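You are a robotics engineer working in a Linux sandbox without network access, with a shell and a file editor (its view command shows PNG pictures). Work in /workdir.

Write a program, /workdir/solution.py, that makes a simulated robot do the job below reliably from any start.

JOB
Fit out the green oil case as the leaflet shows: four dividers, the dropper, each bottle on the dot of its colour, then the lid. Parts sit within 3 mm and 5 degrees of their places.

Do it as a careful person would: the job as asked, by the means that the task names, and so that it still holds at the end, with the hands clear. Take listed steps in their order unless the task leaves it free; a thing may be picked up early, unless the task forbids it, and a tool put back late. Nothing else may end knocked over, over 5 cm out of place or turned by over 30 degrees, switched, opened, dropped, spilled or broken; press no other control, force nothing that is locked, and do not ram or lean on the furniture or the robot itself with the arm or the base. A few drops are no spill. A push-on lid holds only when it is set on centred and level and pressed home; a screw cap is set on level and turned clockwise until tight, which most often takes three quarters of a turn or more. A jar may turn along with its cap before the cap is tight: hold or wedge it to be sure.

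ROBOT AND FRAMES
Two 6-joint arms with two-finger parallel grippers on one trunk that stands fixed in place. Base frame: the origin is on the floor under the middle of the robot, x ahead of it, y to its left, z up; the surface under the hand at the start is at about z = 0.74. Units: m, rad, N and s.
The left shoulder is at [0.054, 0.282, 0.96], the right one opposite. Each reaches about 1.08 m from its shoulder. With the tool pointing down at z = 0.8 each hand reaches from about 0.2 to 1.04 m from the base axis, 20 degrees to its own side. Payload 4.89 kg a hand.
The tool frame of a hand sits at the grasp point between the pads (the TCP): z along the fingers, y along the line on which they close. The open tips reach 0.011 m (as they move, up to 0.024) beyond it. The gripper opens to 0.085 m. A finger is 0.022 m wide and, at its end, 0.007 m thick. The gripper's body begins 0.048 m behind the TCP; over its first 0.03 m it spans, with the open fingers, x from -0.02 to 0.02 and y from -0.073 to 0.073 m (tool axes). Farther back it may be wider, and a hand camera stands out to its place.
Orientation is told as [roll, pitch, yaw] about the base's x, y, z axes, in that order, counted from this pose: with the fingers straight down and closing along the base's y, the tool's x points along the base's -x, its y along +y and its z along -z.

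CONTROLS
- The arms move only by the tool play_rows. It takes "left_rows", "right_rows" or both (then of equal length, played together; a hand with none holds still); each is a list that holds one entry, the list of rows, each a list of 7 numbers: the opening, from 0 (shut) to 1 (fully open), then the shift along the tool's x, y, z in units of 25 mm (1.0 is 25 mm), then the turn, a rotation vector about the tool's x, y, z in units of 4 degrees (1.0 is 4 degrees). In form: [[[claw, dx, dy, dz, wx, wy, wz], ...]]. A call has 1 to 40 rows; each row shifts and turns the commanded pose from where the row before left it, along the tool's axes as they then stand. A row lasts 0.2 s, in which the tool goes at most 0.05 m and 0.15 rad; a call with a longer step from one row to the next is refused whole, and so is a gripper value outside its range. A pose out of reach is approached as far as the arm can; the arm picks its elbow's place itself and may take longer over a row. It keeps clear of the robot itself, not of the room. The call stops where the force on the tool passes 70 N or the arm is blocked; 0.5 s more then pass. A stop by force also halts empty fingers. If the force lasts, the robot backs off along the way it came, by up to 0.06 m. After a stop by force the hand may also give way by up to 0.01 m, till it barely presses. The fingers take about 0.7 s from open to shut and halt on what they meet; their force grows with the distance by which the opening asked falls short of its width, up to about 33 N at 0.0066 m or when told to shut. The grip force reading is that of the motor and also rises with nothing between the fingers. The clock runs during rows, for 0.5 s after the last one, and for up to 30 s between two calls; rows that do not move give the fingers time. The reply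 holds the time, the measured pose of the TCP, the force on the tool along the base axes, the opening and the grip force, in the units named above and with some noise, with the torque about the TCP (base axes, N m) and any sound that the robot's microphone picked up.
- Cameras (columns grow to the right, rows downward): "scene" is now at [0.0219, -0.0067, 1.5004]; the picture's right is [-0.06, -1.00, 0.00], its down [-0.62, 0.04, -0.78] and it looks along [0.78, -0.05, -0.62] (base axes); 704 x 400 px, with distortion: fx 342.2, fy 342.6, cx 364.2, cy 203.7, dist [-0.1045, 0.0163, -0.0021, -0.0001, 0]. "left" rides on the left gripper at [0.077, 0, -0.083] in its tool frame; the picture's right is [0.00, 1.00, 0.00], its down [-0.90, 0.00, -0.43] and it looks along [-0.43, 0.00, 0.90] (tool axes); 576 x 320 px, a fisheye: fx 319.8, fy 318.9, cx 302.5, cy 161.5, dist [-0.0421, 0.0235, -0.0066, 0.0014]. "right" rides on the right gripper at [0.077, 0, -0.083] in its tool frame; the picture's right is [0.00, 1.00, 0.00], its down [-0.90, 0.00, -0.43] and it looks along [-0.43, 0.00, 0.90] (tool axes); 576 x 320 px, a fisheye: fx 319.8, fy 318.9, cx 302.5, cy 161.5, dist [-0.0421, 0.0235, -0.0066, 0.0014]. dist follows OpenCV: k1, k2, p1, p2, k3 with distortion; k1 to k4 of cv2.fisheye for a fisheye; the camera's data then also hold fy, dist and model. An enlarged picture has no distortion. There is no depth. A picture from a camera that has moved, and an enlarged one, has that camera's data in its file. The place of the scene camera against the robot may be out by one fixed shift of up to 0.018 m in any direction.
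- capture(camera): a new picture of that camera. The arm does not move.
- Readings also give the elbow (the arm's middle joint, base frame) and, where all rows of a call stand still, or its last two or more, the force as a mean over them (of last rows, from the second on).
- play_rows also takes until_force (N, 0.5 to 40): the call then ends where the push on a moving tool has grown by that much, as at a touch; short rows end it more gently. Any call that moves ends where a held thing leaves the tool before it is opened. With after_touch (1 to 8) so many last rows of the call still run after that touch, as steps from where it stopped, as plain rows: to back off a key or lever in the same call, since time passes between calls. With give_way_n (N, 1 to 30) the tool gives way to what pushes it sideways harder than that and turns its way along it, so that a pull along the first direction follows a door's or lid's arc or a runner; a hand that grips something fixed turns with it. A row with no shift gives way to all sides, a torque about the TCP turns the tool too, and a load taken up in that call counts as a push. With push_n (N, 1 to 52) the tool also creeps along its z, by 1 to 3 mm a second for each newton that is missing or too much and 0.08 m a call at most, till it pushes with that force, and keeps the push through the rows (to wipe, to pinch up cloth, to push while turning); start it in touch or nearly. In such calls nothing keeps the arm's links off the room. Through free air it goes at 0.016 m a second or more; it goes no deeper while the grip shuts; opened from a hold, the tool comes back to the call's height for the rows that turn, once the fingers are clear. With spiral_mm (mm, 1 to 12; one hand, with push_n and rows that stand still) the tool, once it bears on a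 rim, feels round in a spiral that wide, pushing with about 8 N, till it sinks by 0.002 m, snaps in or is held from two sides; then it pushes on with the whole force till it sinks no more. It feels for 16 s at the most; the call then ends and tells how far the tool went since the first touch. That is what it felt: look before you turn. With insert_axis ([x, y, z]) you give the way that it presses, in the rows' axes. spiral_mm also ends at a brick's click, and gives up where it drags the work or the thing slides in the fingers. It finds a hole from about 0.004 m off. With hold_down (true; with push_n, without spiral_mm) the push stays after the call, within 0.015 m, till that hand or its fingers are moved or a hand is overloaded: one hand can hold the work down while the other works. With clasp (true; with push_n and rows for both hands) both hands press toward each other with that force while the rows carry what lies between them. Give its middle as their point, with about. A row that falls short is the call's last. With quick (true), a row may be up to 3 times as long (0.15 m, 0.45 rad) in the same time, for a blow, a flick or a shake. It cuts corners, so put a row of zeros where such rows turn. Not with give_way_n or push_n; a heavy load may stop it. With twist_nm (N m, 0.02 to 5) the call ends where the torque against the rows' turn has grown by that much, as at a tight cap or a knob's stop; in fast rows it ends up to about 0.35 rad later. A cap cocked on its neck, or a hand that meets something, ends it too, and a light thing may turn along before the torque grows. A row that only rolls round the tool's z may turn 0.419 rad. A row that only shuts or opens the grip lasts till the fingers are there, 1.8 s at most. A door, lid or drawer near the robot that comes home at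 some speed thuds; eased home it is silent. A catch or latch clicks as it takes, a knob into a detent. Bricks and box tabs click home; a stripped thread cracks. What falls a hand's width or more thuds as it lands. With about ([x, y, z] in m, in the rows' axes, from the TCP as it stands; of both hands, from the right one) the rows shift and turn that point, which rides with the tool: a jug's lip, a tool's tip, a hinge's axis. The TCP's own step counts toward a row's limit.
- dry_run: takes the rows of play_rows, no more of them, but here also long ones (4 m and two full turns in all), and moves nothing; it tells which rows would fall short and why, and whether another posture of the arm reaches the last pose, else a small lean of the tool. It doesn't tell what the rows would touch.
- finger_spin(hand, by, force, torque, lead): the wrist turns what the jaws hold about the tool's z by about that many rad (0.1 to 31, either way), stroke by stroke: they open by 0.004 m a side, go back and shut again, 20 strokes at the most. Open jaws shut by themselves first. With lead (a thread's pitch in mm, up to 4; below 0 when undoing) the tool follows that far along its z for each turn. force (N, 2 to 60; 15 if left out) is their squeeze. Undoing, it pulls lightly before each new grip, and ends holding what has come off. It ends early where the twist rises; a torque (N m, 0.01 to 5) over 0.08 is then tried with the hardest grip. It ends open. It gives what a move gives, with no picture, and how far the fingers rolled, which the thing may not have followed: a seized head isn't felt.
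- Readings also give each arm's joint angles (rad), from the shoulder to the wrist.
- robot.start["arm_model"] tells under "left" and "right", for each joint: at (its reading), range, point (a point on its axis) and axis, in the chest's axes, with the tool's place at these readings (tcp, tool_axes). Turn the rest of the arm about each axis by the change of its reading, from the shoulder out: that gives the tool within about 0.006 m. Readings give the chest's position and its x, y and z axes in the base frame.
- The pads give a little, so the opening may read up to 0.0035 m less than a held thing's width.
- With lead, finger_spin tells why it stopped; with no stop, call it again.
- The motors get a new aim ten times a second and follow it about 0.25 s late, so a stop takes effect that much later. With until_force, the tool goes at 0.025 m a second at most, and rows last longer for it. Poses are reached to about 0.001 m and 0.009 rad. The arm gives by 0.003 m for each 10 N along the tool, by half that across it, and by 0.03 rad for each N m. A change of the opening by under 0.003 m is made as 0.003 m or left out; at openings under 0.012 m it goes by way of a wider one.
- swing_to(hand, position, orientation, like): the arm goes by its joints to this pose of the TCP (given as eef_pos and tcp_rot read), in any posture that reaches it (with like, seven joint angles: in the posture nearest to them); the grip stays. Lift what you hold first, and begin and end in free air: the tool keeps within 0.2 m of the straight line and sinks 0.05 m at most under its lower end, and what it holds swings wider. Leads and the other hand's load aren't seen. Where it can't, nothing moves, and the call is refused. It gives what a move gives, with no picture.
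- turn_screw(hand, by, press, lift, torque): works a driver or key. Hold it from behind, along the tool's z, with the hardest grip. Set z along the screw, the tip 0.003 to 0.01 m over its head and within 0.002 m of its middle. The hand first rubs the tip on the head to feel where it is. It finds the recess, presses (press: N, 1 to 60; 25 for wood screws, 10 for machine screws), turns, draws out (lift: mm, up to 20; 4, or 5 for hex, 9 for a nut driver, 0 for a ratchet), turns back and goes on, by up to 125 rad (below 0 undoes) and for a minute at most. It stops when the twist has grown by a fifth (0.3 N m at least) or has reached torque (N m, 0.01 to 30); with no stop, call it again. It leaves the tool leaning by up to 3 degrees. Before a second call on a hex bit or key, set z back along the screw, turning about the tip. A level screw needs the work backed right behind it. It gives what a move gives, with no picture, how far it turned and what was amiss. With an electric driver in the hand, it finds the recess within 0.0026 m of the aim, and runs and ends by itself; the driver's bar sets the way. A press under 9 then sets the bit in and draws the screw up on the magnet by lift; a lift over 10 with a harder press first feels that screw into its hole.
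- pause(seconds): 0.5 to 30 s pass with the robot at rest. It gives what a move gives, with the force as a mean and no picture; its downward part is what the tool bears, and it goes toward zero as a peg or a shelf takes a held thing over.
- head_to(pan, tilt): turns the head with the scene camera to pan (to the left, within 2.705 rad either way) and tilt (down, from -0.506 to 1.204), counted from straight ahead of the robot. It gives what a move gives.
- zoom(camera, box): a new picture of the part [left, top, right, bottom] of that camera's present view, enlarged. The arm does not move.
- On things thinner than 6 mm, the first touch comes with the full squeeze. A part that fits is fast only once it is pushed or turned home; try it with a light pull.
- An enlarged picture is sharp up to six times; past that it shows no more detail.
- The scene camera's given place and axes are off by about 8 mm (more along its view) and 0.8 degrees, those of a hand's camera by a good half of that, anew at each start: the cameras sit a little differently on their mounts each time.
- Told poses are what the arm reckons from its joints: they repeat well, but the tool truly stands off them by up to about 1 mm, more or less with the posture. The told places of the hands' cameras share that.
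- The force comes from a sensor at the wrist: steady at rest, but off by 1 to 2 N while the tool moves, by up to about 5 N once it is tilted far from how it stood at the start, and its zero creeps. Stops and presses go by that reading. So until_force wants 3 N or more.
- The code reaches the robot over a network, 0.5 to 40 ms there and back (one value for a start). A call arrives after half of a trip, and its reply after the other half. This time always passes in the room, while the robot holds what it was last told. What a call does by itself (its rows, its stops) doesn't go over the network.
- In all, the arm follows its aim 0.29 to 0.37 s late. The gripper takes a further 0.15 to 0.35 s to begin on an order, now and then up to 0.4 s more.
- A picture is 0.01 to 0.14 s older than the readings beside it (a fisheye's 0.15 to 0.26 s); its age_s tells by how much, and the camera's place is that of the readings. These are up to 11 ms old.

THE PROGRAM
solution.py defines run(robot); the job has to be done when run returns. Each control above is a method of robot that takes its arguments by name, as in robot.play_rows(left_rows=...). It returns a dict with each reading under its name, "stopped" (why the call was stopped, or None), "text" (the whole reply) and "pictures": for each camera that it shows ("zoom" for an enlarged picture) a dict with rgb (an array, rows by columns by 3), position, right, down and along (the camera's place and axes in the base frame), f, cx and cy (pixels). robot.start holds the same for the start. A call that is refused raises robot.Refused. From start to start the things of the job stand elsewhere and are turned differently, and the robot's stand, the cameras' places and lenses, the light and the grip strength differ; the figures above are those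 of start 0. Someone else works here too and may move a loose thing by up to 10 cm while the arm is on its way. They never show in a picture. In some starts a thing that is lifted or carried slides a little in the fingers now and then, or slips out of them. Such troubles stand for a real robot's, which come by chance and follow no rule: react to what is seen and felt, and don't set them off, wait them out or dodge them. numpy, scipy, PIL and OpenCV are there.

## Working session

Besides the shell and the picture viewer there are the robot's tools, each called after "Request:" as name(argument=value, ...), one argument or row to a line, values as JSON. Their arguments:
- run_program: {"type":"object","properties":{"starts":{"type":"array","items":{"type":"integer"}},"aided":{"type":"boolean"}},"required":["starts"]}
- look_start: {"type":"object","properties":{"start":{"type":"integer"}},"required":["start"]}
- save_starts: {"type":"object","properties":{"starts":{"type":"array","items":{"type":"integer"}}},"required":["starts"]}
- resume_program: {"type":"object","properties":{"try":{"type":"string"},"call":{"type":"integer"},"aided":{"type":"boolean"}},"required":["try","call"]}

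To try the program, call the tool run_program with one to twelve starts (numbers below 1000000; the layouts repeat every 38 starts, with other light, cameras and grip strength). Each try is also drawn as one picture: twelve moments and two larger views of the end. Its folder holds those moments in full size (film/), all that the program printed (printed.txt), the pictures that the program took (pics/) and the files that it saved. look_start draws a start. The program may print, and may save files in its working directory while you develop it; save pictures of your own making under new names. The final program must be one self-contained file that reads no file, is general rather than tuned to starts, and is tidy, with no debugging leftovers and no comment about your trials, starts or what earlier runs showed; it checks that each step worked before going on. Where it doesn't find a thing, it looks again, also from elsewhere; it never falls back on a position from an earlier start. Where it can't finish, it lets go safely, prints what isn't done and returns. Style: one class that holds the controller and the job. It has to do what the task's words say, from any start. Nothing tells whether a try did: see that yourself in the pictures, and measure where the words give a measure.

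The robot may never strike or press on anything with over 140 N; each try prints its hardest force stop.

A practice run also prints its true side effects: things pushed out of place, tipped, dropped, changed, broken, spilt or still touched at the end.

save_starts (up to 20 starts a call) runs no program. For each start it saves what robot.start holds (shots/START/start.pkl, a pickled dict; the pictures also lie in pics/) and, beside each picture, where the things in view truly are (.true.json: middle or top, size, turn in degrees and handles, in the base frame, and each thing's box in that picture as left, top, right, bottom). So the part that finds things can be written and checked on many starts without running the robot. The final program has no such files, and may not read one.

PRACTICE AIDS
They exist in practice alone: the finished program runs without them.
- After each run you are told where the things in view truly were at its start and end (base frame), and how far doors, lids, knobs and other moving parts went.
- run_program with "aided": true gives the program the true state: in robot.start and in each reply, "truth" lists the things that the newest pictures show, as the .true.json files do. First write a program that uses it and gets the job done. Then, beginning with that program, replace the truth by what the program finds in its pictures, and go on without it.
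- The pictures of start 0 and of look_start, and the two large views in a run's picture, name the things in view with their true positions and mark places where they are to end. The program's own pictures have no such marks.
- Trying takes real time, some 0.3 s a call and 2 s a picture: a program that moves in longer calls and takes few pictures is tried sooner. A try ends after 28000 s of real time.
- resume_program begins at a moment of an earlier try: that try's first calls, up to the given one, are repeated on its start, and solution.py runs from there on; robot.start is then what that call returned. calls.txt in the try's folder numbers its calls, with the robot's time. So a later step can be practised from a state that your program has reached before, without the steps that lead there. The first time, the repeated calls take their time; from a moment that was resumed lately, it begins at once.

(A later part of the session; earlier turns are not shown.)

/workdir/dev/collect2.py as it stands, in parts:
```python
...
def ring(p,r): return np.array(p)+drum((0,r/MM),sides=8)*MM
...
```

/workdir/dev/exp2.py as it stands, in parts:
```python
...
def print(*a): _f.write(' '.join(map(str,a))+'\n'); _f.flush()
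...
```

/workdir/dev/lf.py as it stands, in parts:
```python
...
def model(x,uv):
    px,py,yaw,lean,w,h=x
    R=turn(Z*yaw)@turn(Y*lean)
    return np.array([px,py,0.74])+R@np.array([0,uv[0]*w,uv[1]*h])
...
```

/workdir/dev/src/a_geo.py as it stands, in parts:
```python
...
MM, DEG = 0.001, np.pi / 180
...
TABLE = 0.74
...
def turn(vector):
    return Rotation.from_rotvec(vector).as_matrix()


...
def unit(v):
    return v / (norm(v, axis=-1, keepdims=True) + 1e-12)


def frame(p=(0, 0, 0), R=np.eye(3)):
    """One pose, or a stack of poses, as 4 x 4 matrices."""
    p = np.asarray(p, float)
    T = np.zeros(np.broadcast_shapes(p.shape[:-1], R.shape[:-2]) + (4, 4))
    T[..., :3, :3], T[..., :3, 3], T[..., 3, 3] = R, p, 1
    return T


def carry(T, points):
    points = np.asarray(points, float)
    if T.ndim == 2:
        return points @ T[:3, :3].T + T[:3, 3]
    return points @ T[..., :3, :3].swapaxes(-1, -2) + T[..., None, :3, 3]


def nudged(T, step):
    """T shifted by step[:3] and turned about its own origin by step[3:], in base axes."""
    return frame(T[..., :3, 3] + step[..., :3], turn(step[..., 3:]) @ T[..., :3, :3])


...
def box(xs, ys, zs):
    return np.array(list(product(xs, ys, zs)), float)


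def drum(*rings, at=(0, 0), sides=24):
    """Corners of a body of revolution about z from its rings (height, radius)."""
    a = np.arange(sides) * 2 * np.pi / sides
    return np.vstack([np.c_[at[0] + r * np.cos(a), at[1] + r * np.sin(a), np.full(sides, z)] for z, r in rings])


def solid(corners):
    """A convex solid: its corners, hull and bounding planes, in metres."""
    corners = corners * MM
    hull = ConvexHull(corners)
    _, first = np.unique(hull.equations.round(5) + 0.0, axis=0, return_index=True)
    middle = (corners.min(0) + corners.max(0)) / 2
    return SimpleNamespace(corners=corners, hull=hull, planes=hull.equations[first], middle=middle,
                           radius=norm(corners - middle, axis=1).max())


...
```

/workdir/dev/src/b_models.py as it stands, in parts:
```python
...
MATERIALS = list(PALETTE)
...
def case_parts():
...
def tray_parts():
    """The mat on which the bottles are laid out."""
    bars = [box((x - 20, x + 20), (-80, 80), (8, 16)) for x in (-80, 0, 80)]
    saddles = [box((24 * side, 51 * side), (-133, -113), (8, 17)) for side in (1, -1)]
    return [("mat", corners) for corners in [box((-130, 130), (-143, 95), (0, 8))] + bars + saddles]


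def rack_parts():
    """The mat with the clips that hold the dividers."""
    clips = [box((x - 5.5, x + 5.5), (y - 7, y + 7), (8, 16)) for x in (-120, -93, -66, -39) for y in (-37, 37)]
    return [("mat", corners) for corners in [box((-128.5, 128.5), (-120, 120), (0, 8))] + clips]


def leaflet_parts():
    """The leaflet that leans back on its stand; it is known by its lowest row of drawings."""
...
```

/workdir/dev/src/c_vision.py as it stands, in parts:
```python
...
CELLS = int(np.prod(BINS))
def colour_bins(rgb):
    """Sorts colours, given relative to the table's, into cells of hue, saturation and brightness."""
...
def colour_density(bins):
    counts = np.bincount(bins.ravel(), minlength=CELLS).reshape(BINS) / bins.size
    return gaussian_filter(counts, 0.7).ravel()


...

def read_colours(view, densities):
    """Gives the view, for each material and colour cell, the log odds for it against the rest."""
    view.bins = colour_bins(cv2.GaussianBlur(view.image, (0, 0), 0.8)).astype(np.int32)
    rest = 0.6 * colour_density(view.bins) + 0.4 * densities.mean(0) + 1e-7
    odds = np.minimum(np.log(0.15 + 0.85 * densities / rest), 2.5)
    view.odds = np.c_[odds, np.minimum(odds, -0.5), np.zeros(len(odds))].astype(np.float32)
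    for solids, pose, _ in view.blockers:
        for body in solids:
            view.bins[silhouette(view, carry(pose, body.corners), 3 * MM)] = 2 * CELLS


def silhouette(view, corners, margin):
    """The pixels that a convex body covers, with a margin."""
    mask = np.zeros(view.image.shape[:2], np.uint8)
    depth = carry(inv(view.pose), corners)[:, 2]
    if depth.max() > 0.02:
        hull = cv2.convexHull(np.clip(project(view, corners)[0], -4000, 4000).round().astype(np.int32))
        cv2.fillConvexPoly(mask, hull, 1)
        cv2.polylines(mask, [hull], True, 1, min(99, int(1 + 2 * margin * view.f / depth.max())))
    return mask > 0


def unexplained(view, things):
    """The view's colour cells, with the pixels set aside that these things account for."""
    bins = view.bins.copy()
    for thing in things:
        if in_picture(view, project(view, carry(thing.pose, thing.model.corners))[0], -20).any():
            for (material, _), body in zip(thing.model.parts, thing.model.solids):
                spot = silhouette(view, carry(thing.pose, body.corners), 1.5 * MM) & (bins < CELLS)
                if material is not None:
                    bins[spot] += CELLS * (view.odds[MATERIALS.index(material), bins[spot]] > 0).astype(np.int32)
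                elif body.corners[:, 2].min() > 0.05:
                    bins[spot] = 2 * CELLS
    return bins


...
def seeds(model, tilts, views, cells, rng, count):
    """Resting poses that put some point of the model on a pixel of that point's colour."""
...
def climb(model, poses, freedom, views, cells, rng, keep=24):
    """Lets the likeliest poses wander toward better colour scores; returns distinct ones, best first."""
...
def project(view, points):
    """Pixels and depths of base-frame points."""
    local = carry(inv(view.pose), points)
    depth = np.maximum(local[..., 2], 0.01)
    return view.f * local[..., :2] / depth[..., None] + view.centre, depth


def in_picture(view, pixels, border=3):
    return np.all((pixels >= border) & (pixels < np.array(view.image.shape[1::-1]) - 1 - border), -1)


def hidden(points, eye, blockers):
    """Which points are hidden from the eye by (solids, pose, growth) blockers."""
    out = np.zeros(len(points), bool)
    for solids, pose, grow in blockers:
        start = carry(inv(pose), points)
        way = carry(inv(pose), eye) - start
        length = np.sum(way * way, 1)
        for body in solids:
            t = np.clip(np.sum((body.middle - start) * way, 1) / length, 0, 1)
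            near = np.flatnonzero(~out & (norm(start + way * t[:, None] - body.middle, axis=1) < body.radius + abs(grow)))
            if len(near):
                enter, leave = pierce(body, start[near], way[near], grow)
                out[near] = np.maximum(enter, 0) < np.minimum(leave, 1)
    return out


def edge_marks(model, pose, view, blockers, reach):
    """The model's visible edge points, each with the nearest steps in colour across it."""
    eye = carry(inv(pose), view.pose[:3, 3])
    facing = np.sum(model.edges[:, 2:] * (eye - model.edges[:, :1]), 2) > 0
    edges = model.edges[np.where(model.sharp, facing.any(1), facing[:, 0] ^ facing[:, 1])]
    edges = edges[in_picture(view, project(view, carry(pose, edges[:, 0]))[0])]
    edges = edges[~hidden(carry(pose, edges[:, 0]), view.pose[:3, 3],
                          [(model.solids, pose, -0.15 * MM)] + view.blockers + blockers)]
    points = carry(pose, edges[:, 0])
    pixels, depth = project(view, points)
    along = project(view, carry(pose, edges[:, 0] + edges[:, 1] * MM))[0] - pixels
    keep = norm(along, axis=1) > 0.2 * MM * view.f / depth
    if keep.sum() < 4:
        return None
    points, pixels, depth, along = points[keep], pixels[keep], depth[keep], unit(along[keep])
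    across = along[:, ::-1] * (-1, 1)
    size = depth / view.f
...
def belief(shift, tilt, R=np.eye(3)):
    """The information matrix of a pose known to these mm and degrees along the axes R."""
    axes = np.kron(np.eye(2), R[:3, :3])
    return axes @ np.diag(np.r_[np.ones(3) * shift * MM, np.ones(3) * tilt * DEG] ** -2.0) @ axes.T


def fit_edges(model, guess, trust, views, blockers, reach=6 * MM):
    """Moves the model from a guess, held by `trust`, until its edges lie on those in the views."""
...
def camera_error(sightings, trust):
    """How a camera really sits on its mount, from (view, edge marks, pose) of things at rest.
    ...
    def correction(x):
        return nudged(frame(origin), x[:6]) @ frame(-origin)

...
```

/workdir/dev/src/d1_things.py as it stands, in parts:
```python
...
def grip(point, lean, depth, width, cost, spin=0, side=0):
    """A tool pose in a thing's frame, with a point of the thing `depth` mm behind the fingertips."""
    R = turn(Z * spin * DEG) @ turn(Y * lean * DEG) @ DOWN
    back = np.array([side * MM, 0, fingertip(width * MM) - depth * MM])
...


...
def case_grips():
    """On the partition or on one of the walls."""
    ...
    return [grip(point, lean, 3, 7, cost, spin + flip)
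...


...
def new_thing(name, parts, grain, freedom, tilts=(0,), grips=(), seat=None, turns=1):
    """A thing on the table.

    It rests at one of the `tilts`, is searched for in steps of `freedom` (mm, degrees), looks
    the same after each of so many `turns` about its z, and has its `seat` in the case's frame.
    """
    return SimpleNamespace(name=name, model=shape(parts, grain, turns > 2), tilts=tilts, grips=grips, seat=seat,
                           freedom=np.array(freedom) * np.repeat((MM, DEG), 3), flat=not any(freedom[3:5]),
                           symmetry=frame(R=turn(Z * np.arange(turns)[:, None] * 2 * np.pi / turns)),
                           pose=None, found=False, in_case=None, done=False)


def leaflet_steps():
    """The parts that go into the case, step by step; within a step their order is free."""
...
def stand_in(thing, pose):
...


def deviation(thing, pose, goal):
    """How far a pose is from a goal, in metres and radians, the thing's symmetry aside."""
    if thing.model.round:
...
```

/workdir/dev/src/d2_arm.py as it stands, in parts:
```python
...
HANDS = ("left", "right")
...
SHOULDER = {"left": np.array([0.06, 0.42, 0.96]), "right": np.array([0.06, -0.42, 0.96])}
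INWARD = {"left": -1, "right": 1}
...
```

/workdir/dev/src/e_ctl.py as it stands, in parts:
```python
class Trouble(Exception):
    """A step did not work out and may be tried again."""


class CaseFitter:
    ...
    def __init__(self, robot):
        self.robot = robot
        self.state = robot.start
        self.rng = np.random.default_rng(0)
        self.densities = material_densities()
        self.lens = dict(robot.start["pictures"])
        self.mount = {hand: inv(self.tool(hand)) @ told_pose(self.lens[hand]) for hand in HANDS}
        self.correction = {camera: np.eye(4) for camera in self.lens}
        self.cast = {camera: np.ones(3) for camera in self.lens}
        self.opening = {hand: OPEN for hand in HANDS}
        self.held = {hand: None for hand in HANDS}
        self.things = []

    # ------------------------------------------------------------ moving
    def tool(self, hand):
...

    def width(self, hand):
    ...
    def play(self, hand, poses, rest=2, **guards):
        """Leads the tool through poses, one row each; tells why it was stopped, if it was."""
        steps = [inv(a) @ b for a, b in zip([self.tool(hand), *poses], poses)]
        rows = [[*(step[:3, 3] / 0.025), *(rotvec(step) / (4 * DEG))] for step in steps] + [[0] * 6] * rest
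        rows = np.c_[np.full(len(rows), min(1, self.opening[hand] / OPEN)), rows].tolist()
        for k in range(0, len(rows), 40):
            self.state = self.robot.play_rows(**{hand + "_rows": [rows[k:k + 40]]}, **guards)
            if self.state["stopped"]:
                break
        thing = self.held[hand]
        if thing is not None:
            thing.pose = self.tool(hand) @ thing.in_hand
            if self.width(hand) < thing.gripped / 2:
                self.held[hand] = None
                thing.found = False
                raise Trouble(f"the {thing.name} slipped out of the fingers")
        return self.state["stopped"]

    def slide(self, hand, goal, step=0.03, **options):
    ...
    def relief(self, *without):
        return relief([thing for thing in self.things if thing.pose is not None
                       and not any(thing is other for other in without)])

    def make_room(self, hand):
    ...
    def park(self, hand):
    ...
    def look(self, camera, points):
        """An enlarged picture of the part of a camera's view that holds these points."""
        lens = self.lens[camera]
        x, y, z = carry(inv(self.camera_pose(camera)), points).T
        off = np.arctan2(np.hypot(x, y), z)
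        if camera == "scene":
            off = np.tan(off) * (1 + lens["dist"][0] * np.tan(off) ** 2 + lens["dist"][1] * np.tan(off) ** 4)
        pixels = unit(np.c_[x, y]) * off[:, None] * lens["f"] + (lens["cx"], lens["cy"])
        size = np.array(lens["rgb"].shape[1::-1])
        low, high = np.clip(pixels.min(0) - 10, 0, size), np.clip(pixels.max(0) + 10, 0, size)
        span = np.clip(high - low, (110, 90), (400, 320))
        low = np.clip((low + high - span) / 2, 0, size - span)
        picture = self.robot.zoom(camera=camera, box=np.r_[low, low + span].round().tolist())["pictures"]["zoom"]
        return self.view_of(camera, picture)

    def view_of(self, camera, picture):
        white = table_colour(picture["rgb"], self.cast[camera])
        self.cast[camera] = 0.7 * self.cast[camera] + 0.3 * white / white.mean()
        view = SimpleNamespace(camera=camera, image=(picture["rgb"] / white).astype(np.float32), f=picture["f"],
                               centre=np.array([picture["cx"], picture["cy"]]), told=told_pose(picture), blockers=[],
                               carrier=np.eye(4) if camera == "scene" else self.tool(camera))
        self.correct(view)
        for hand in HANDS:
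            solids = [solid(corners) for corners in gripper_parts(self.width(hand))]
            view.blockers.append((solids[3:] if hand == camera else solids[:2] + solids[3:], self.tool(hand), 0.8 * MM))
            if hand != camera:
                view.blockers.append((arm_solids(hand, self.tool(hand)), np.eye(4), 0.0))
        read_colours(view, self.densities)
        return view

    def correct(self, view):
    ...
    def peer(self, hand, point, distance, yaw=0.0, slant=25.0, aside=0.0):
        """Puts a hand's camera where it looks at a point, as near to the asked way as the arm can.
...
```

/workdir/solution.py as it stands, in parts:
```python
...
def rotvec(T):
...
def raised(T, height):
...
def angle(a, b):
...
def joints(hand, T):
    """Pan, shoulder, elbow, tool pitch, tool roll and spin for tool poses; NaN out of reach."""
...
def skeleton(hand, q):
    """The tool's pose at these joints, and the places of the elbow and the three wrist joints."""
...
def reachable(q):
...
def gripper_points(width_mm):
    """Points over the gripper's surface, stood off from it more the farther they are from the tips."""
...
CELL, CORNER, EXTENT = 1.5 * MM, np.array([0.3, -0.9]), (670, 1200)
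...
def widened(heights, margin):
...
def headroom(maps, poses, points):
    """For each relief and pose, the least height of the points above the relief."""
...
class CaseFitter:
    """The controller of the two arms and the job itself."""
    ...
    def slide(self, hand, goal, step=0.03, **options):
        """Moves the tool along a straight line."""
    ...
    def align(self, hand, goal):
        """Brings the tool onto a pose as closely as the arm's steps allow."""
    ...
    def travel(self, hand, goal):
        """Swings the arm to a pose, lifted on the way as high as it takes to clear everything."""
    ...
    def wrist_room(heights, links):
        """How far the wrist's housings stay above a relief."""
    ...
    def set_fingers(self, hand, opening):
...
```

```bash
cd /workdir/dev; python3 - <<'E'
p='src/c_vision.py'; s=open(p).read()
i=s.index('def read_colours'); j=s.index('def silhouette')
s=s[:i]+'''def likely_cells(densities):
    """For each material, the colour cells that hold nearly all of its looks."""
    ranked = -np.sort(-densities, axis=1)
    return densities >= ranked[np.arange(len(ranked)), np.sum(np.cumsum(ranked, 1) < 0.985, 1), None]


def read_colours(view, densities):
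    """Gives the view, for each material and colour cell, the log odds for it against the rest.

    A second run of cells stands for pixels that other things explain, a last one for hidden pixels.
    """
    view.bins = colour_bins(cv2.GaussianBlur(view.image, (0, 0), 0.8)).astype(np.int32)
    rest = 0.6 * colour_density(view.bins) + 0.4 * densities.mean(0) + 1e-7
    odds = np.minimum(np.log(0.15 + 0.85 * densities / rest), 2.5)
    view.odds = np.c_[odds, np.minimum(odds, -0.5), np.zeros(len(odds))].astype(np.float32)


'''+s[j:]
s=s.replace('''def unexplained(view, things):
    """The view's colour cells, with the pixels set aside that these things account for."""
    bins = view.bins.copy()
''','''def unexplained(model, view, things):
    """The view's colour cells, less the pixels that the robot or other things account for."""
    bins = view.bins.copy()
    for solids, pose, _ in view.blockers:
        for body in solids if solids is not model.solids else ():
            bins[silhouette(view, carry(pose, body.corners), 3 * MM)] = 2 * CELLS
''')
s=s.replace('''def hidden(points, eye, blockers):
    """Which points are hidden from the eye by (solids, pose, growth) blockers."""
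    out = np.zeros(len(points), bool)
    for solids, pose, grow in blockers:
''','''def hidden(model, pose, points, view, blockers):
    """Which points on a model are hidden by itself or by (solids, pose, growth) blockers."""
    out, eye = ~in_picture(view, project(view, points)[0]), view.pose[:3, 3]
    others = [blocker for blocker in view.blockers + blockers if blocker[0] is not model.solids]
    for solids, pose, grow in [(model.solids, pose, -0.15 * MM)] + others:
        if out.all():
            break
''')
s=s.replace('''    edges = edges[in_picture(view, project(view, carry(pose, edges[:, 0]))[0])]
    edges = edges[~hidden(carry(pose, edges[:, 0]), view.pose[:3, 3],
                          [(model.solids, pose, -0.15 * MM)] + view.blockers + blockers)]
''','''    edges = edges[~hidden(model, pose, carry(pose, edges[:, 0]), view, blockers)]
''')
s=s.replace('''def edge_marks(''','''def agreement(model, pose, views, blockers, likely):
    """The share of the model's visible skin that shows its colours, few-probed materials counting up."""
    seen, hits = np.zeros((2, len(MATERIALS)))
    for view in views:
        some = model.order[:600]
        points = carry(pose, model.points[some])
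        facing = np.sum(model.normals[some] @ pose[:3, :3].T * unit(view.pose[:3, 3] - points), 1) > 0.25
        facing[facing] = ~hidden(model, pose, points[facing], view, blockers)
        u, v = project(view, points[facing])[0].round().astype(int).T
        materials = model.materials[some[facing]]
        np.add.at(seen, materials, 1)
        np.add.at(hits, materials, likely[materials, view.bins[v, u]])
    weight = np.sqrt(seen)
    return np.exp(weight @ np.log((hits + 1) / (seen + 1)) / (weight.sum() + 1e-9))


def edge_marks(''')
open(p,'w').write(s)

p='src/a_geo.py'; s=open(p).read()
s=s.replace('''def solid(corners):''','''def ring(centre, radius):
    return centre + radius * drum((0, 1), sides=8)


def solid(corners):''')
open(p,'w').write(s)

p='src/e_ctl.py'; s=open(p).read()
s=s.replace('''class Trouble(Exception):''','''GROUND = ([solid(box((0, 2000), (-1000, 1000), (-50, 0)))], frame(Z * TABLE), 0.7 * MM)
HOVER = 0.08
# Clearances from roomy to tight: mm beside and under the gripper, mm of spare opening, and cost.
CLEARANCES = ((6, 2.3, 18, 0), (4.5, 2.3, 13, 10), (3, 2.3, 10, 25), (1.5, 1.5, 7, 70), (0, 0.7, 5, 200))


class Trouble(Exception):''')
s=s.replace('''        self.things = []
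''','''        self.likely = likely_cells(self.densities)
        self.case = new_thing("case", case_parts(), 3, (20, 20, 0, 0, 0, 12), grips=case_grips())
        self.leaflet = new_thing("leaflet", leaflet_parts(), 5, (30, 40, 0, 0, 0, 5))
        self.tray = new_thing("tray", tray_parts(), 5, (40, 40, 0, 0, 0, 15))
        self.rack = new_thing("rack", rack_parts(), 5, (40, 40, 0, 0, 0, 15))
        self.steps = leaflet_steps()
        self.parts = sum(self.steps, [])
        self.dividers, self.dropper, self.bottles, self.lid = self.parts[:4], self.parts[4], self.parts[5:-1], self.parts[-1]
        self.things = [self.leaflet, self.case, self.tray, self.rack] + self.parts
''')
s=s.replace('''            thing.pose = self.tool(hand) @ thing.in_hand
            if self.width(hand) < thing.gripped / 2:
                self.held[hand] = None
                thing.found = False
                raise Trouble(f"the {thing.name} slipped out of the fingers")
        return self.state["stopped"]
''','''            if self.width(hand) < thing.gripped / 2:
                self.held[hand], thing.found = None, False
                raise Trouble(f"the {thing.name} slipped out of the fingers")
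            self.note(thing, self.tool(hand) @ thing.in_hand)
        return self.state["stopped"]
''')
s=s.replace('''        return relief([thing for thing in self.things if thing.pose is not None
                       and not any(thing is other for other in without)])
''','''        return relief([thing for thing in self.things if thing.found and all(thing is not other for other in without)])
''')
s=s.replace('''            if hand != camera:
                view.blockers.append((arm_solids''','''            if self.held[hand] is not None:
                view.blockers.append((self.held[hand].model.solids, self.held[hand].pose, MM))
            if hand != camera:
                view.blockers.append((arm_solids''')
s=s.replace("span = np.clip(high - low, (110, 90), (400, 320))","span = np.clip(high - low, (110, 66), (400, 320) if camera == \"scene\" else (310, 310))")
open(p,'w').write(s)
E
cat > src/f1_see.py <<'E'
    def views_of(self, hand, point, radius, yaws, slant=22.0):
        """Pictures of a spot on the table from several sides."""
        return [self.look(hand, ring(point, radius)) for yaw in yaws if self.peer(hand, point, 0.1 + 1.2 * radius, yaw, slant)]

    def table_views(self):
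        """The whole table through the scene camera, with both arms out of the way."""
        for hand in HANDS:
            if self.tool(hand)[0, 3] > 0.4:
                self.park(hand)
        tiles = [box(xs, (y - 190, y + 190), (740, 800)) for xs in ((450, 790), (780, 1150)) for y in (380, 0, -380)]
        return [self.look("scene", tile * MM) for tile in tiles]

    def overviews(self, hand):
        """One half of the table through that side's hand camera."""
        spots = ((0.93, 0.2, 20), (0.95, 0.4, -20), (0.7, 0.38, -10), (0.7, 0.15, 10))
        return [view for x, y, yaw in spots
                for view in self.views_of(hand, np.array([x, -y * INWARD[hand], TABLE + 0.02]), 0.22, [yaw * INWARD[hand]], 15)]

    # ------------------------------------------------------------ finding things

    def note(self, thing, pose):
        """Records where a thing is; what sits in the case goes along with it."""
        thing.pose, thing.found = pose, True
        for part in self.parts if thing is self.case else ():
            if part.in_case is not None:
                part.pose = pose @ part.in_case

    def others(self, thing):
        """The other known things that rest on the table."""
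        return [other for other in self.things if other.found and all(other is not t for t in (thing, *self.held.values()))]

    def measure(self, thing, guess, trust, views, reach):
        """Fits a thing's model to the views and tells whether edges and colours bear the fit out."""
        blockers = [GROUND] + [(other.model.solids, other.pose, 0.7 * MM) for other in self.others(thing)
                               if norm(other.pose[:3, 3] - guess[:3, 3]) < 0.05 + other.size + thing.size]
        fit = fit_edges(thing.model, guess, trust, views, blockers, reach)
        fit.colour = agreement(thing.model, fit.pose, views, blockers, self.likely)
        fit.seen = fit.count >= 25
        fit.good = fit.seen and fit.support > 0.35 and fit.colour > 0.4
        fit.merit = fit.support * fit.colour * fit.count / (fit.count + 60)
        return fit

    def track(self, thing, views):
        """Refines a thing's pose, if it is still where it was."""
        drift = belief((2, 2, 0.3), (0.1, 0.1, 1)) if thing.flat else belief((2, 2, 1), 2)
        fit = self.measure(thing, thing.pose, inv(inv(thing.info) + inv(drift)), views, 5 * MM)
        if fit.good:
            thing.info = fit.info
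            self.note(thing, fit.pose)
        return fit

    def search(self, thing, views, guesses=()):
        """Looks for a thing all over these views, and at some guessed poses."""
        cells = [unexplained(thing.model, view, self.others(thing)) for view in views]
        poses = seeds(thing.model, thing.tilts, views, cells, self.rng, 3000)
        if len(poses):
            poses, scores = climb(thing.model, poses, thing.freedom, views, cells, self.rng)
            poses = poses[scores > 0.6 * scores[0]][:4]
        trust = belief((15, 15, 0.7), (0.2, 0.2, 5)) if thing.flat else belief((8, 8, 5), 8)
        fits = [self.measure(thing, pose, trust, views, (6 + 40 * thing.size) * MM) for pose in (*guesses, *poses)]
        best = max((fit for fit in fits if fit.good), key=lambda fit: fit.merit, default=None)
        thing.found = best is not None
        if thing.found:
            thing.info = best.info
            self.note(thing, best.pose)
        return best

    def find(self, thing):
        """Looks for a thing that is not where it was: first round that place, then everywhere."""
        if thing.pose is not None:
            spot = np.r_[thing.pose[:2, 3], TABLE + 0.02]
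            hand = self.nearest_hand(spot)
            if self.search(thing, self.views_of(hand, spot, 0.12 + thing.size, (-30, 30), 15)):
                return
        views = self.table_views()
        if self.search(thing, views):
            return
        for hand in HANDS[::-1]:
            if self.search(thing, views + self.overviews(hand)):
                return
        raise Trouble(f"the {thing.name} is nowhere to be seen")

    def nearest_hand(self, point):
        """The hand to look at a point with: one that holds something, else the nearer, favouring one that is out."""
        return min(HANDS, key=lambda hand: norm(point - SHOULDER[hand]) - 0.08 * (self.tool(hand)[0, 3] > 0.4)
                   - (self.held[hand] is not None))

    def inspect(self, thing):
        """Measures a thing and its neighbours from close by."""
        for _ in range(3):
            if not thing.found:
                self.find(thing)
            spot = carry(thing.pose, thing.model.corners).mean(0)
            views = self.views_of(self.nearest_hand(spot), spot, 0.05 + thing.size, (-35, 35))
            if not (self.track(thing, views).good or self.search(thing, views)):
                continue
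            near = [other for other in self.others(thing) if other.in_case is None
                    and norm(other.pose[:2, 3] - spot[:2]) < 0.03 + thing.size + other.size]
            fits = [self.track(other, views) for other in near]
            for other, fit in zip(near, fits):
                if other.grips and fit.count > 100 and not fit.good and not self.search(other, views):
                    self.find(other)
            if norm(carry(thing.pose, thing.model.corners).mean(0) - spot) < 0.03:
                return
        raise Trouble(f"the {thing.name} could not be measured")

    def calibrate_hand(self, hand):
        """Finds out how a hand's camera sits, from views of the case from all sides."""
        side, case = INWARD[hand], self.case
        for _ in range(3):
            views, fits = [], []
            for distance, yaw, slant, aside in ((0.36, 0, 25, 0), (0.24, -60 * side, 20, 0), (0.24, 0, 25, 0.09),
                                                (0.24, 0, 25, -0.09), (0.24, 70 * side, 20, 0)):
                middle = carry(case.pose, (0.012, 0, 0.024))
                if self.peer(hand, middle, distance, yaw, slant, aside):
                    views.append(self.look(hand, ring(middle, 0.5 * distance)))
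                    fits.append(self.search(case, views[-1:], [case.pose]))
                    case.found = True
            if len(fits) >= 3 and all(fits):
                for _ in range(2):
                    sightings = [(view, fit.marks[0], case.pose) for view, fit in zip(views, fits) if fit.seen]
                    self.correction[hand], step = camera_error(sightings, belief((20, 20, 1), (0.2, 0.2, 5)))
                    case.pose = nudged(case.pose, step)
                    for view in views:
                        self.correct(view)
                    fits = [self.measure(case, case.pose, belief(1, 0.3), [view], 3 * MM) for view in views]
                if all(fit.good and deviation(case, fit.pose, case.pose)[0] < 1.2 * MM for fit in fits):
                    return views
            self.correction[hand] = np.eye(4)
            self.find(case)
        raise Trouble(f"the {hand} camera could not be calibrated")

    def calibrate_scene(self, sightings):
        """Finds out how the scene camera sits, from (views, fit, true pose) of things."""
        marks = [(view, m, pose) for views, fit, pose in sightings for view, m in zip(views, fit.marks) if m is not None]
        self.correction["scene"], _ = camera_error(marks, belief(0.01, 0.01))
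        for view, _, _ in marks:
            self.correct(view)

    def survey(self):
        """Calibrates the cameras and finds every thing on the table."""
        self.state = self.robot.head_to(pan=0, tilt=0.7)
        self.lens["scene"] = self.robot.capture(camera="scene")["pictures"]["scene"]
        scene = self.table_views()
        if not self.search(self.case, scene):
            self.find(self.case)
        self.search(self.leaflet, scene)
        views = []
        for hand in HANDS:
            views += self.calibrate_hand(hand)[::2] + self.overviews(hand)
        for thing in (self.leaflet, self.tray, self.rack, self.lid):
            self.search(thing, views, [thing.pose] * thing.found)
        scene = self.table_views()
        case, info = self.case.pose, self.case.info
        fit = self.search(self.case, scene)
        self.note(self.case, case)
        if fit:
            self.calibrate_scene([(scene, fit, case)])
            for view in scene:
                self.correct(view)
            self.refine_scene(scene)
        slots = [self.rack.pose @ frame((x * MM, 0, 23 * MM), turn(Z * 90 * DEG)) for x in (-120, -93, -66, -39) if self.rack.found]
        for thing in self.dividers:
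            self.search(thing, views + scene, slots)
        for thing in sorted(self.bottles, key=lambda bottle: "white" in bottle.name) + [self.dropper]:
            self.search(thing, views + scene)

    def refine_scene(self, views):
        fits = [(views, self.measure(thing, thing.pose, belief(6, 0.5), views, 8 * MM), thing.pose) for thing in self.things if thing.found]
        self.calibrate_scene([sighting for sighting in fits if sighting[1].good])
        for view in views:
            self.correct(view)

E
sed -i 's/pose=None, found=False, in_case=None, done=False)/size=norm(np.ptp(model.corners, axis=0)) \/ 2, pose=None, info=None, found=False, in_case=None)/; s/return SimpleNamespace(name=name, model=shape(parts, grain, turns > 2), tilts/model = shape(parts, grain, turns > 2)\n    return SimpleNamespace(name=name, model=model, tilts/' src/d1_things.py; grep -n "def new_thing" -A14 src/d1_things.py
```

```text
48:def new_thing(name, parts, grain, freedom, tilts=(0,), grips=(), seat=None, turns=1):
49-    """A thing on the table.
50-
51-    It rests at one of the `tilts`, is searched for in steps of `freedom` (mm, degrees), looks
52-    the same after each of so many `turns` about its z, and has its `seat` in the case's frame.
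53-    """
54-    model = shape(parts, grain, turns > 2)
55-    return SimpleNamespace(name=name, model=model, tilts=tilts, grips=grips, seat=seat,
56-                           freedom=np.array(freedom) * np.repeat((MM, DEG), 3), flat=not any(freedom[3:5]),
57-                           symmetry=frame(R=turn(Z * np.arange(turns)[:, None] * 2 * np.pi / turns)),
58-                           size=norm(np.ptp(model.corners, axis=0)) / 2, pose=None, info=None, found=False, in_case=None)
59-
60-
61-def leaflet_steps():
62-    """The parts that go into the case, step by step; within a step their order is free."""
```

```bash
cd /workdir/dev; python3 - <<'E'
p='src/f1_see.py'; s=open(p).read()
s=s.replace('''    def search(self, thing, views, guesses=()):
        """Looks for a thing all over these views, and at some guessed poses."""
''','''    def best_fit(self, thing, views, guesses=()):
        """Looks for a thing all over these views, and at some guessed poses."""
''')
s=s.replace('''        best = max((fit for fit in fits if fit.good), key=lambda fit: fit.merit, default=None)
        thing.found = best is not None
        if thing.found:
            thing.info = best.info
            self.note(thing, best.pose)
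        return best
''','''        return max((fit for fit in fits if fit.good), key=lambda fit: fit.merit, default=None)

    def search(self, thing, views, guesses=()):
        """Finds a thing afresh in these views, or marks it as lost."""
        fit = self.best_fit(thing, views, guesses)
        thing.found = fit is not None
        if thing.found:
            thing.info = fit.info
            self.note(thing, fit.pose)
        return fit
''')
i=s.index('    def calibrate_scene')
s=s[:i]+'''    def calibrate_scene(self, views):
        """Finds out how the scene camera sits: first by the case, then by all that the hands have measured."""
        for things in ([self.case], self.others(None)):
            sightings = []
            for thing in things:
                fit = (self.best_fit(thing, views) if len(things) == 1
                       else self.measure(thing, thing.pose, belief(6, 0.5), views, 8 * MM))
                if fit and fit.good:
                    sightings += [(view, marks, thing.pose) for view, marks in zip(views, fit.marks) if marks]
            if sightings:
                self.correction["scene"], _ = camera_error(sightings, belief(0.01, 0.01))
            for view in views:
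                self.correct(view)

    def tie_scene(self, view):
        """Shifts the scene camera so that it shows the case just where a hand's camera has seen it."""
        fit = self.measure(self.case, self.case.pose, belief((3, 3, 0.1), 0.1), [view], 4 * MM)
        if fit.good:
            self.correction["scene"] = frame(self.case.pose[:3, 3] - fit.pose[:3, 3]) @ self.correction["scene"]
            self.correct(view)

    def survey(self):
        """Calibrates the cameras and finds every thing on the table."""
        for hand in HANDS:
            self.park(hand)
        self.state = self.robot.head_to(pan=0, tilt=0.7)
        self.lens["scene"] = self.robot.capture(camera="scene")["pictures"]["scene"]
        views = [self.look("scene", box((650, 1100), (-300, 300), (740, 800)) * MM)]
        for thing in (self.leaflet, self.case):
            if not self.search(thing, views):
                self.search(thing, self.table_views())
        views = []
        for hand in HANDS:
            views += self.calibrate_hand(hand)[::2] + self.overviews(hand)
        for thing in (self.leaflet, self.tray, self.rack, self.lid):
            self.search(thing, views, [thing.pose] * thing.found)
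        scene = self.table_views()
        self.calibrate_scene(scene)
        clips = [frame((x * MM, 0, 23 * MM), turn(Z * 90 * DEG)) for x in (-120, -93, -66, -39)]
        for thing in self.dividers:
            self.search(thing, views + scene, [self.rack.pose @ clip for clip in clips if self.rack.found])
        for thing in sorted(self.bottles, key=lambda bottle: "white" in bottle.name) + [self.dropper]:
            self.search(thing, views + scene)

'''
s=s.replace('''        for _ in range(3):
            views, fits = [], []
            for distance''','''        for _ in range(3):
            if not case.found:
                self.find(case)
            views, fits = [], []
            for distance''')
s=s.replace('''            self.correction[hand] = np.eye(4)
            self.find(case)
''','''            self.correction[hand], case.found = np.eye(4), False
''')
s=s.replace('''                if all(fit.good and deviation(case, fit.pose, case.pose)[0] < 1.2 * MM for fit in fits):
''','''                if all(fit.good and deviation(case, fit.pose, case.pose)[0] < 1.5 * MM for fit in fits):
                    case.info = belief(0.5, 0.2)
''')
open(p,'w').write(s)
E
cat > src/f2_plan.py <<'E'
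    # ------------------------------------------------------------ planning

    def surroundings(self, *without):
        """The relief of everything but these things, widened for each grade of clearance."""
        heights = self.relief(*without)
        return [widened(heights, side * MM) for side, *_ in CLEARANCES]

    def options(self, hand, thing, pose, grips, around, gap=1.0):
        """For each grip on a thing at a pose: the cost, tool pose and opening of the best way to do it.

        `gap` scales the spare opening; letting go needs less of it than taking hold.
        """
        tools = pose @ thing.symmetry @ np.array([g.tool for g in grips])[:, None]
        q = joints(hand, tools)
        untried = reachable(q) & reachable(joints(hand, raised(tools, HOVER)))
        untried[untried] = self.wrist_room(around[0], skeleton(hand, q[untried])[1]) > 0.01
        widths = np.array([g.width for g in grips])
        cost, opening = np.full(untried.shape, np.inf), np.zeros(untried.shape)
        own = relief([stand_in(thing, pose)]) if untried.any() else None
        for heights, (_, under, spare, price) in zip(around, CLEARANCES):
            for width in np.unique(widths[untried.any(1)]):
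                wide = max(width + max(gap * spare, 5) * MM, 13 * MM)
                todo = untried & (widths == width)[:, None]
                room = headroom([heights, own], tools[todo], gripper_points(round(wide / MM)))
                todo[todo] = (room[0] > under * MM) & (room[1] > 0)
                cost[todo], opening[todo], untried[todo] = price, wide, False
        strain = (0.25 * angle(tools[..., :3, 2], -Z) / DEG + 4 * abs(q[..., 5]) + 100 * np.maximum(abs(q[..., 5]) - 2.6, 0)
                  + 15 * abs(q[..., 0]) + 60 * np.maximum(0.6 - q[..., 2], 0) + 100 * np.maximum(abs(q[..., 3:5]).max(-1) - 0.95, 0))
        cost += np.nan_to_num(strain)
        return [SimpleNamespace(hand=hand, cost=cost[k, s], tool=tools[k, s], opening=opening[k, s], grip=grips[k])
                for k, s in enumerate(cost.argmin(1))]

    def best_move(self, thing, pose, goal, around, takes=None):
        """The cheapest way to take a thing at one pose and leave it at another with one grip."""
        best = SimpleNamespace(cost=np.inf)
        for hand in HANDS:
            ways = takes[hand] if takes else self.options(hand, thing, pose, thing.grips, around)
            ways = [way for way in ways if way.cost < np.inf]
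            for take, leave in zip(ways, self.options(hand, thing, goal, [way.grip for way in ways], around, 0.5) if ways else ()):
                cost = take.cost + leave.cost + take.grip.cost
                if cost < best.cost:
                    best = SimpleNamespace(cost=cost, take=take, goal=goal)
        return best

    def free_spot(self, wish, radius, *without):
        """The place nearest to a wished one where the table is bare all round."""
        bare = (self.relief(*without) == 0).astype(np.uint8)
        room = cv2.distanceTransform(bare, cv2.DIST_L2, 5)[::6, ::6].ravel() * CELL
        spots = CORNER + np.mgrid[:EXTENT[0]:6, :EXTENT[1]:6].reshape(2, -1).T * CELL
        cost = norm(spots - wish, axis=1) + 8 * np.maximum(radius - room, 0)
        cost[(spots[:, 0] < 0.58) | (abs(spots[:, 1]) > 0.45) | (room < 0.6 * radius)] = np.inf
        return np.r_[spots[cost.argmin()], TABLE]

    def resting_poses(self, thing, *without):
        """Ways to lay a thing down at a free place in front, where either end is easy to reach."""
        if thing in self.dividers:
            return []
        turns = [turn(Z * yaw) for yaw in np.arange(12) * 30 * DEG]
        if thing.model.round:
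            turns = [R @ turn(X * (90 if thing in self.bottles else 94) * DEG) for R in turns] + [np.eye(3)] * (thing in self.bottles)
        spots = [self.free_spot((0.64, y), thing.size + 0.06, thing, *without) for y in (-0.24, 0.24)]
        return [frame(spot - Z * (thing.model.corners @ R[2]).min(), R) for spot in spots for R in turns]

    def plan(self, thing):
        """The next move that brings a part toward its seat: straight there, or by way of a free place."""
        around, seat = self.surroundings(thing), self.case.pose @ thing.seat
        takes = {hand: self.options(hand, thing, thing.pose, thing.grips, around) for hand in HANDS}
        best = self.best_move(thing, thing.pose, seat, around, takes)
        best.goal = None
        for pose in self.resting_poses(thing) if best.cost > 200 else ():
            move = self.best_move(thing, thing.pose, pose, around, takes)
            if move.cost + 100 < best.cost:
                move.cost += 60 + self.best_move(thing, pose, seat, around).cost
                best = min(best, move, key=lambda m: m.cost)
        return best

E
cat > src/f3_act.py <<'E'
    # ------------------------------------------------------------ taking and leaving

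    def lower(self, hand, goal, force=7):
        """Lets the tool down to a pose, or until it touches; tells how far short of the pose it is."""
        self.slide(hand, goal, 0.02, until_force=force)
        return self.tool(hand)[2, 3] - goal[2, 3]

    def rise(self, hand, height=HOVER):
        self.slide(hand, raised(self.tool(hand), height), 0.02)

    def take(self, thing, way):
        """Picks a thing up, after a last look from right above it."""
        hand, hold = way.hand, inv(thing.pose) @ way.tool
        self.opening[hand] = way.opening
        self.travel(hand, raised(way.tool, HOVER))
        views = [self.look(hand, ring(carry(thing.pose, thing.model.corners).mean(0), thing.size + 0.02))]
        if not self.track(thing, views).good:
            self.search(thing, views)
            raise Trouble(f"the {thing.name} is not where it was")
        goal = thing.pose @ hold
        self.align(hand, raised(goal, HOVER))
        self.lower(hand, raised(goal, 0.015))
        self.align(hand, raised(goal, self.tool(hand)[2, 3] - goal[2, 3]))
        if self.lower(hand, goal) < 2.5 * MM:
            self.set_fingers(hand, 0)
            if -3 * MM < self.width(hand) - way.grip.width < 3 * MM and self.width(hand) > 1.5 * MM:
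                thing.in_hand, thing.gripped, thing.in_case = inv(self.tool(hand)) @ thing.pose, self.width(hand), None
                self.held[hand] = thing
                return self.rise(hand)
            self.set_fingers(hand, way.opening)
        self.rise(hand)
        raise Trouble(f"the fingers did not get hold of the {thing.name}")

    def measure_held(self, hand, views):
        """Finds out how the held thing really sits in the fingers; tells whether it could be seen."""
        thing, tool = self.held[hand], self.tool(hand)
        fit = self.measure(thing, thing.pose, belief((2, 0.7, 2.5), (2, 4, 3), tool), views, 6 * MM)
        if not fit.good or fit.support < 0.5:
            cells = [unexplained(thing.model, view, []) for view in views]
            poses, _ = climb(thing.model, thing.pose[None], np.repeat((6 * MM, 15 * DEG), 3), views, cells, self.rng)
            fits = [self.measure(thing, pose, belief(4, 6), views, 6 * MM) for pose in poses[:3]]
            fit = max([fit] + fits, key=lambda fit: fit.merit)
        if fit.good:
            thing.in_hand = inv(tool) @ fit.pose
            self.note(thing, fit.pose)
        return fit.good

    def hover(self, hand, goal):
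        """Brings the held thing over a pose, or its seat if that is None, by what the cameras show there."""
        thing = self.held[hand]
        for attempt in range(5):
            pose = self.case.pose @ thing.seat if goal is None else goal
            holds = [SimpleNamespace(tool=inv(thing.in_hand), width=thing.gripped)]
            way, = self.options(hand, thing, pose, holds, self.surroundings(thing), 0.5)
            if way.cost == np.inf:
                raise Trouble(f"there is no room to set the {thing.name} down in this grip")
            above = raised(way.tool, HOVER)
            off = inv(self.tool(hand)) @ above
            if attempt and norm(off[:3, 3]) < 4 * MM and norm(rotvec(off)) < 3 * DEG:
                self.align(hand, above)
                return way
            self.travel(hand, above)
            points = np.vstack([carry(t.pose, t.model.corners) for t in [thing] + [self.case] * (goal is None)])
            own, scene = self.look(hand, points), self.look("scene", points)
            if goal is None:
                if thing is not self.lid and self.track(self.case, [own]).good:
                    self.tie_scene(scene)
                elif not self.track(self.case, [scene]).good:
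                    self.inspect(self.case)
                    continue
            if not self.measure_held(hand, [own, scene]):
                raise Trouble(f"the {thing.name} cannot be made out in the fingers")
        raise Trouble(f"the {thing.name} could not be brought over its place")

    def leave(self, hand, goal):
        """Sets the held thing down at a pose, or in its seat if that is None, and draws the hand away."""
        thing = self.held[hand]
        way = self.hover(hand, goal)
        self.lower(hand, raised(way.tool, 0.045))
        self.align(hand, raised(way.tool, self.tool(hand)[2, 3] - way.tool[2, 3]))
        short = self.lower(hand, raised(way.tool, -3 * MM)) - 3 * MM
        if thing is self.lid and goal is None:
            short = self.lower(hand, raised(way.tool, -8 * MM), 25) - 8 * MM
        if short > 2 * MM:
            self.rise(hand, HOVER - short)
            raise Trouble(f"the {thing.name} stopped {short / MM:.0f} mm short of its place")
        self.held[hand] = None
        thing.info = belief((2, 2, 1), 2)
        self.note(thing, way.tool @ thing.in_hand)
        self.set_fingers(hand, way.opening)
        self.rise(hand)

    def check(self, parts, views):
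        """Notes which of these parts the views show in their seats."""
        if not self.track(self.case, views).good:
            self.inspect(self.case)
        for part in parts:
            seat = self.case.pose @ part.seat
            fit = self.measure(part, part.pose, belief((2, 2, 1), 1.5), views, 5 * MM)
            shift, tilt = deviation(part, fit.pose, seat)
            part.in_case = inv(self.case.pose) @ fit.pose if fit.good and shift < 2.4 * MM and tilt < 4 * DEG else None
            part.pose, part.info = fit.pose, fit.info

    # ------------------------------------------------------------ the job

    def holder(self, thing):
        return next((hand for hand in HANDS if self.held[hand] is thing), None)

    def bring_case(self):
        """Lifts the case to the front of the table if both hands cannot work in it where it stands."""
        case = self.case
        if self.holder(case) is None:
            if not case.found:
                self.find(case)
            if max(norm((carry(case.pose, (0.012, 0, 0)) - SHOULDER[hand])[:2]) for hand in HANDS) < 0.79:
                return True
            self.inspect(case)
        goal = case.pose.copy()
        goal[:3, :3] = turn(Z * np.arctan2(goal[1, 0], goal[0, 0]))
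        goal[:3, 3] = self.free_spot((0.63, 0), 0.14, case) - goal[:3, 0] * 0.012
        if self.holder(case) is None:
            move = self.best_move(case, case.pose, goal, self.surroundings(case))
            if move.cost == np.inf:
                raise Trouble("the case cannot be taken up")
            self.take(case, move.take)
        self.leave(self.holder(case), goal)
        self.inspect(case)
        return True

    def install(self, part):
        """Makes one move with a part; tells whether it then sits in its seat."""
        goal = None
        if self.holder(part) is None:
            self.inspect(part)
            move = self.plan(part)
            if move.cost == np.inf:
                raise Trouble(f"there is no way to take the {part.name}")
            self.take(part, move.take)
            goal = move.goal
        hand = self.holder(part)
        self.leave(hand, goal)
        if goal is None:
            points = carry(self.case.pose, self.case.model.corners)
            self.check([part], [self.look(hand, points), self.look("scene", points)])
        return part.in_case is not None

    def persist(self, action, *arguments):
        """Repeats an action until it reports success."""
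        trouble = Trouble("a part would not stay in its seat")
        for _ in range(8):
            try:
                if action(*arguments):
                    return
            except Trouble as error:
                trouble = error
        raise trouble

    def work(self):
        self.survey()
        self.persist(self.bring_case)
        for step in self.steps:
            for part in step:
                self.persist(self.install, part)
        for hand in HANDS:
            self.park(hand)
E
cat > src/g_run.py <<'E'


def run(robot):
    CaseFitter(robot).work()
E
cat > devwrap.py <<'E'


import pickle,time,traceback,functools
NAMES=dict(lavender='purple',eucalyptus='blue',tea='teal',peppermint='green',lemon='yellow',mandarin='orange',clove='red',geranium='pink',frankincense='white')
def tname(n):
    if 'bottle' in n: return NAMES[n.split()[0]]+' bottle'
    return {'oil case':'case','oil case lid':'lid','glass dropper':'dropper'}.get(n,n)
LOG=open('log.txt','w')
def say(*a): print(*a,file=LOG,flush=True)
def r1(v,k=1): return '('+' '.join('%.*f'%(k,x) for x in np.ravel(v))+')'
class Spy:
    def __init__(s,robot): s.r=robot; s.start=robot.start; s.Refused=robot.Refused; s.truth=[]; s.n=0; s.t=0
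    def __getattr__(s,k):
        f=getattr(s.r,k)
        def g(**kw):
            out=f(**kw); s.n+=1; s.t=out.get('t',s.t)
            if k=='zoom':
                new=[dict(t,name=tname(t['name'])) for t in out.get('truth',[])]
                s.truth=new+[t for t in s.truth if t['name'] not in [x['name'] for x in new]]
            if out.get('stopped') and 'until_force' not in kw: say('   STOP',out['stopped'])
            m=[l for l in out.get('text','').split('\n') if 'sound' in l.lower() or 'heard' in l.lower()]
            if m: say('   SOUND',s.n,m[0][:100])
            return out
        return g
class Dev(CaseFitter):
    def __init__(s,robot):
        s.saved=[]; s.events=[]; s.depth=0; super().__init__(Spy(robot))
    def err(s,thing,pose):
        c=carry(pose,{'case':(0.012,0,0.024),'lid':(0,0,0.0325)}.get(thing.name,(0,0,0)))
        tr=[t for t in s.robot.truth if t['name']==thing.name]
        if not tr: return 'at'+r1(c,3)
        t=min(tr,key=lambda t:norm(c-t['centre'])); e=(c-t['centre'])/MM
        tilt=angle(pose[:3,2],Z)/DEG; tilt=abs(90-tilt) if thing.name=='dropper' else tilt
        y='' if thing.model.round else ' dyaw %.1f'%((np.arctan2(pose[1,0],pose[0,0])/DEG-t['yaw']+90)%180-90)
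        return 'at%s err%s%s tilt %.1f/%d%s'%(r1(c,3),r1(e),' !!' if norm(e)>3 else '',tilt,t['tilt'],y)
    def view_of(s,camera,picture):
        v=super().view_of(camera,picture); v.id=s.robot.n
        s.saved.append(dict(id=v.id,camera=camera,png=cv2.imencode('.png',picture['rgb'])[1],white=(picture['rgb'].reshape(-1,3).sum(0)/v.image.reshape(-1,3).sum(0,dtype=float)),f=v.f,centre=v.centre,told=v.told,carrier=v.carrier,
            tools={h:s.tool(h) for h in HANDS},widths={h:s.width(h) for h in HANDS},held={h:None if t is None else (s.index(t),t.pose) for h,t in s.held.items()},truth=list(s.robot.truth)))
        return v
    def index(s,t): return [x is t for x in s.things].index(True)
    def measure(s,thing,guess,trust,views,reach):
        f=super().measure(thing,guess,trust,views,reach)
        s.events.append(dict(thing=s.index(thing),name=thing.name,guess=guess,trust=trust,reach=reach,views=[(v.id,v.pose) for v in views],pose=f.pose,support=f.support,colour=f.colour,count=f.count,good=f.good,
            world=[t.pose if t.found else None for t in s.things],held=[s.index(t) for t in s.held.values() if t is not None],by=traceback.extract_stack(limit=3)[-2].name,err=s.err(thing,f.pose)))
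        f.id=len(s.events)-1; return f
    def fs(s,thing,f): return '%s: none'%thing.name if f is None else '%s #%d %s s%.2f c%.2f n%d %s'%(thing.name,f.id,'ok' if f.good else 'BAD',f.support,f.colour,f.count,s.err(thing,f.pose))
    def track(s,thing,views):
        f=super().track(thing,views)
        if f.seen: say('   track',s.fs(thing,f))
        return f
    def search(s,thing,views,*a):
        f=super().search(thing,views,*a); say('   search',s.fs(thing,f)); return f
    def measure_held(s,hand,views):
        t=s.held[hand]; b=t.in_hand; ok=super().measure_held(hand,views); e=s.events[-1]
        say('   held #%d'%(len(s.events)-1),ok,'s%.2f c%.2f n%d'%(e['support'],e['colour'],e['count']),'slip',r1((t.in_hand-b)[:3,3]/MM),r1(rotvec(t.in_hand@inv(b))/DEG),s.err(t,t.pose)); return ok
    def check(s,parts,views):
        super().check(parts,views)
        for p in parts:
            e=[e for e in s.events if e['thing']==s.index(p)][-1]; d=deviation(p,p.pose,s.case.pose@p.seat)
            say('   check',p.name,'SEATED' if p.in_case is not None else 'NOT SEATED','s%.2f c%.2f n%d'%(e['support'],e['colour'],e['count']),'off',r1(((inv(s.case.pose)@p.pose)-p.seat)[:3,3]/MM),'%.1fdeg'%(d[1]/DEG),s.err(p,p.pose))
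    def lower(s,hand,goal,*a):
        r=super().lower(hand,goal,*a)
        if s.state['stopped']: say('   touch %.1f'%(r/MM),r1(s.state[hand+'_force']))
        return r
    def take(s,thing,way):
        say('   way',way.hand,'cost %.0f+%.0f'%(way.cost,way.grip.cost),'open %.0f'%(way.opening/MM),'lean %.0f'%(np.arctan2(-way.grip.tool[0,2],-way.grip.tool[2,2])/DEG),'w %.0f'%(way.grip.width/MM),'q',r1(joints(way.hand,way.tool)/DEG,0))
        return super().take(thing,way)
def traced(name):
    base=getattr(Dev,name)
    def f(s,*a,**k):
        say('%s[%d t%.0f cpu%.0f] %s %s'%(' '*s.depth,s.robot.n,s.robot.t,time.process_time(),name,' '.join(getattr(x,'name',x if isinstance(x,str) else '') for x in a)))
        s.depth+=1
        try: return base(s,*a,**k)
        except Trouble as e:
            if not hasattr(e,'said'): e.said=1; say('   TROUBLE',s.robot.n,e); print(s.robot.n,e)
            raise
        finally: s.depth-=1
    setattr(Dev,name,f)
for n in 'survey calibrate_hand calibrate_scene bring_case install inspect find plan take leave audit clear_way rake turn_up put_aside'.split():
    if hasattr(Dev,n): traced(n)
def run(robot):
    s=Dev(robot)
    try: s.work()
    except Exception: say(traceback.format_exc()); print(traceback.format_exc()[-400:])
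    say('END',s.robot.n,s.robot.t,[p.name for p in s.parts if p.in_case is None])
    pickle.dump((s.saved,s.events,s.correction),open('log.pkl','wb'))
E
cat > build.sh <<'E'
#!/bin/bash
cd /workdir/dev; if [ "$1" = final ]; then cat src/[a-g]*.py > ../solution.py; else cat src/[a-f]*.py devwrap.py > ../solution.py; fi; cd ..; python3 -c "import solution" ; python3 -m pyflakes solution.py 2>/dev/null | head; rm -rf log.txt __pycache__; wc -l solution.py
E
chmod +x build.sh; sed -i 's/if thing in self.dividers/if "divider" in thing.name/; s/thing in self.bottles/"bottle" in thing.name/g' src/f2_plan.py; ./build.sh
```

```text
1447 solution.py
```

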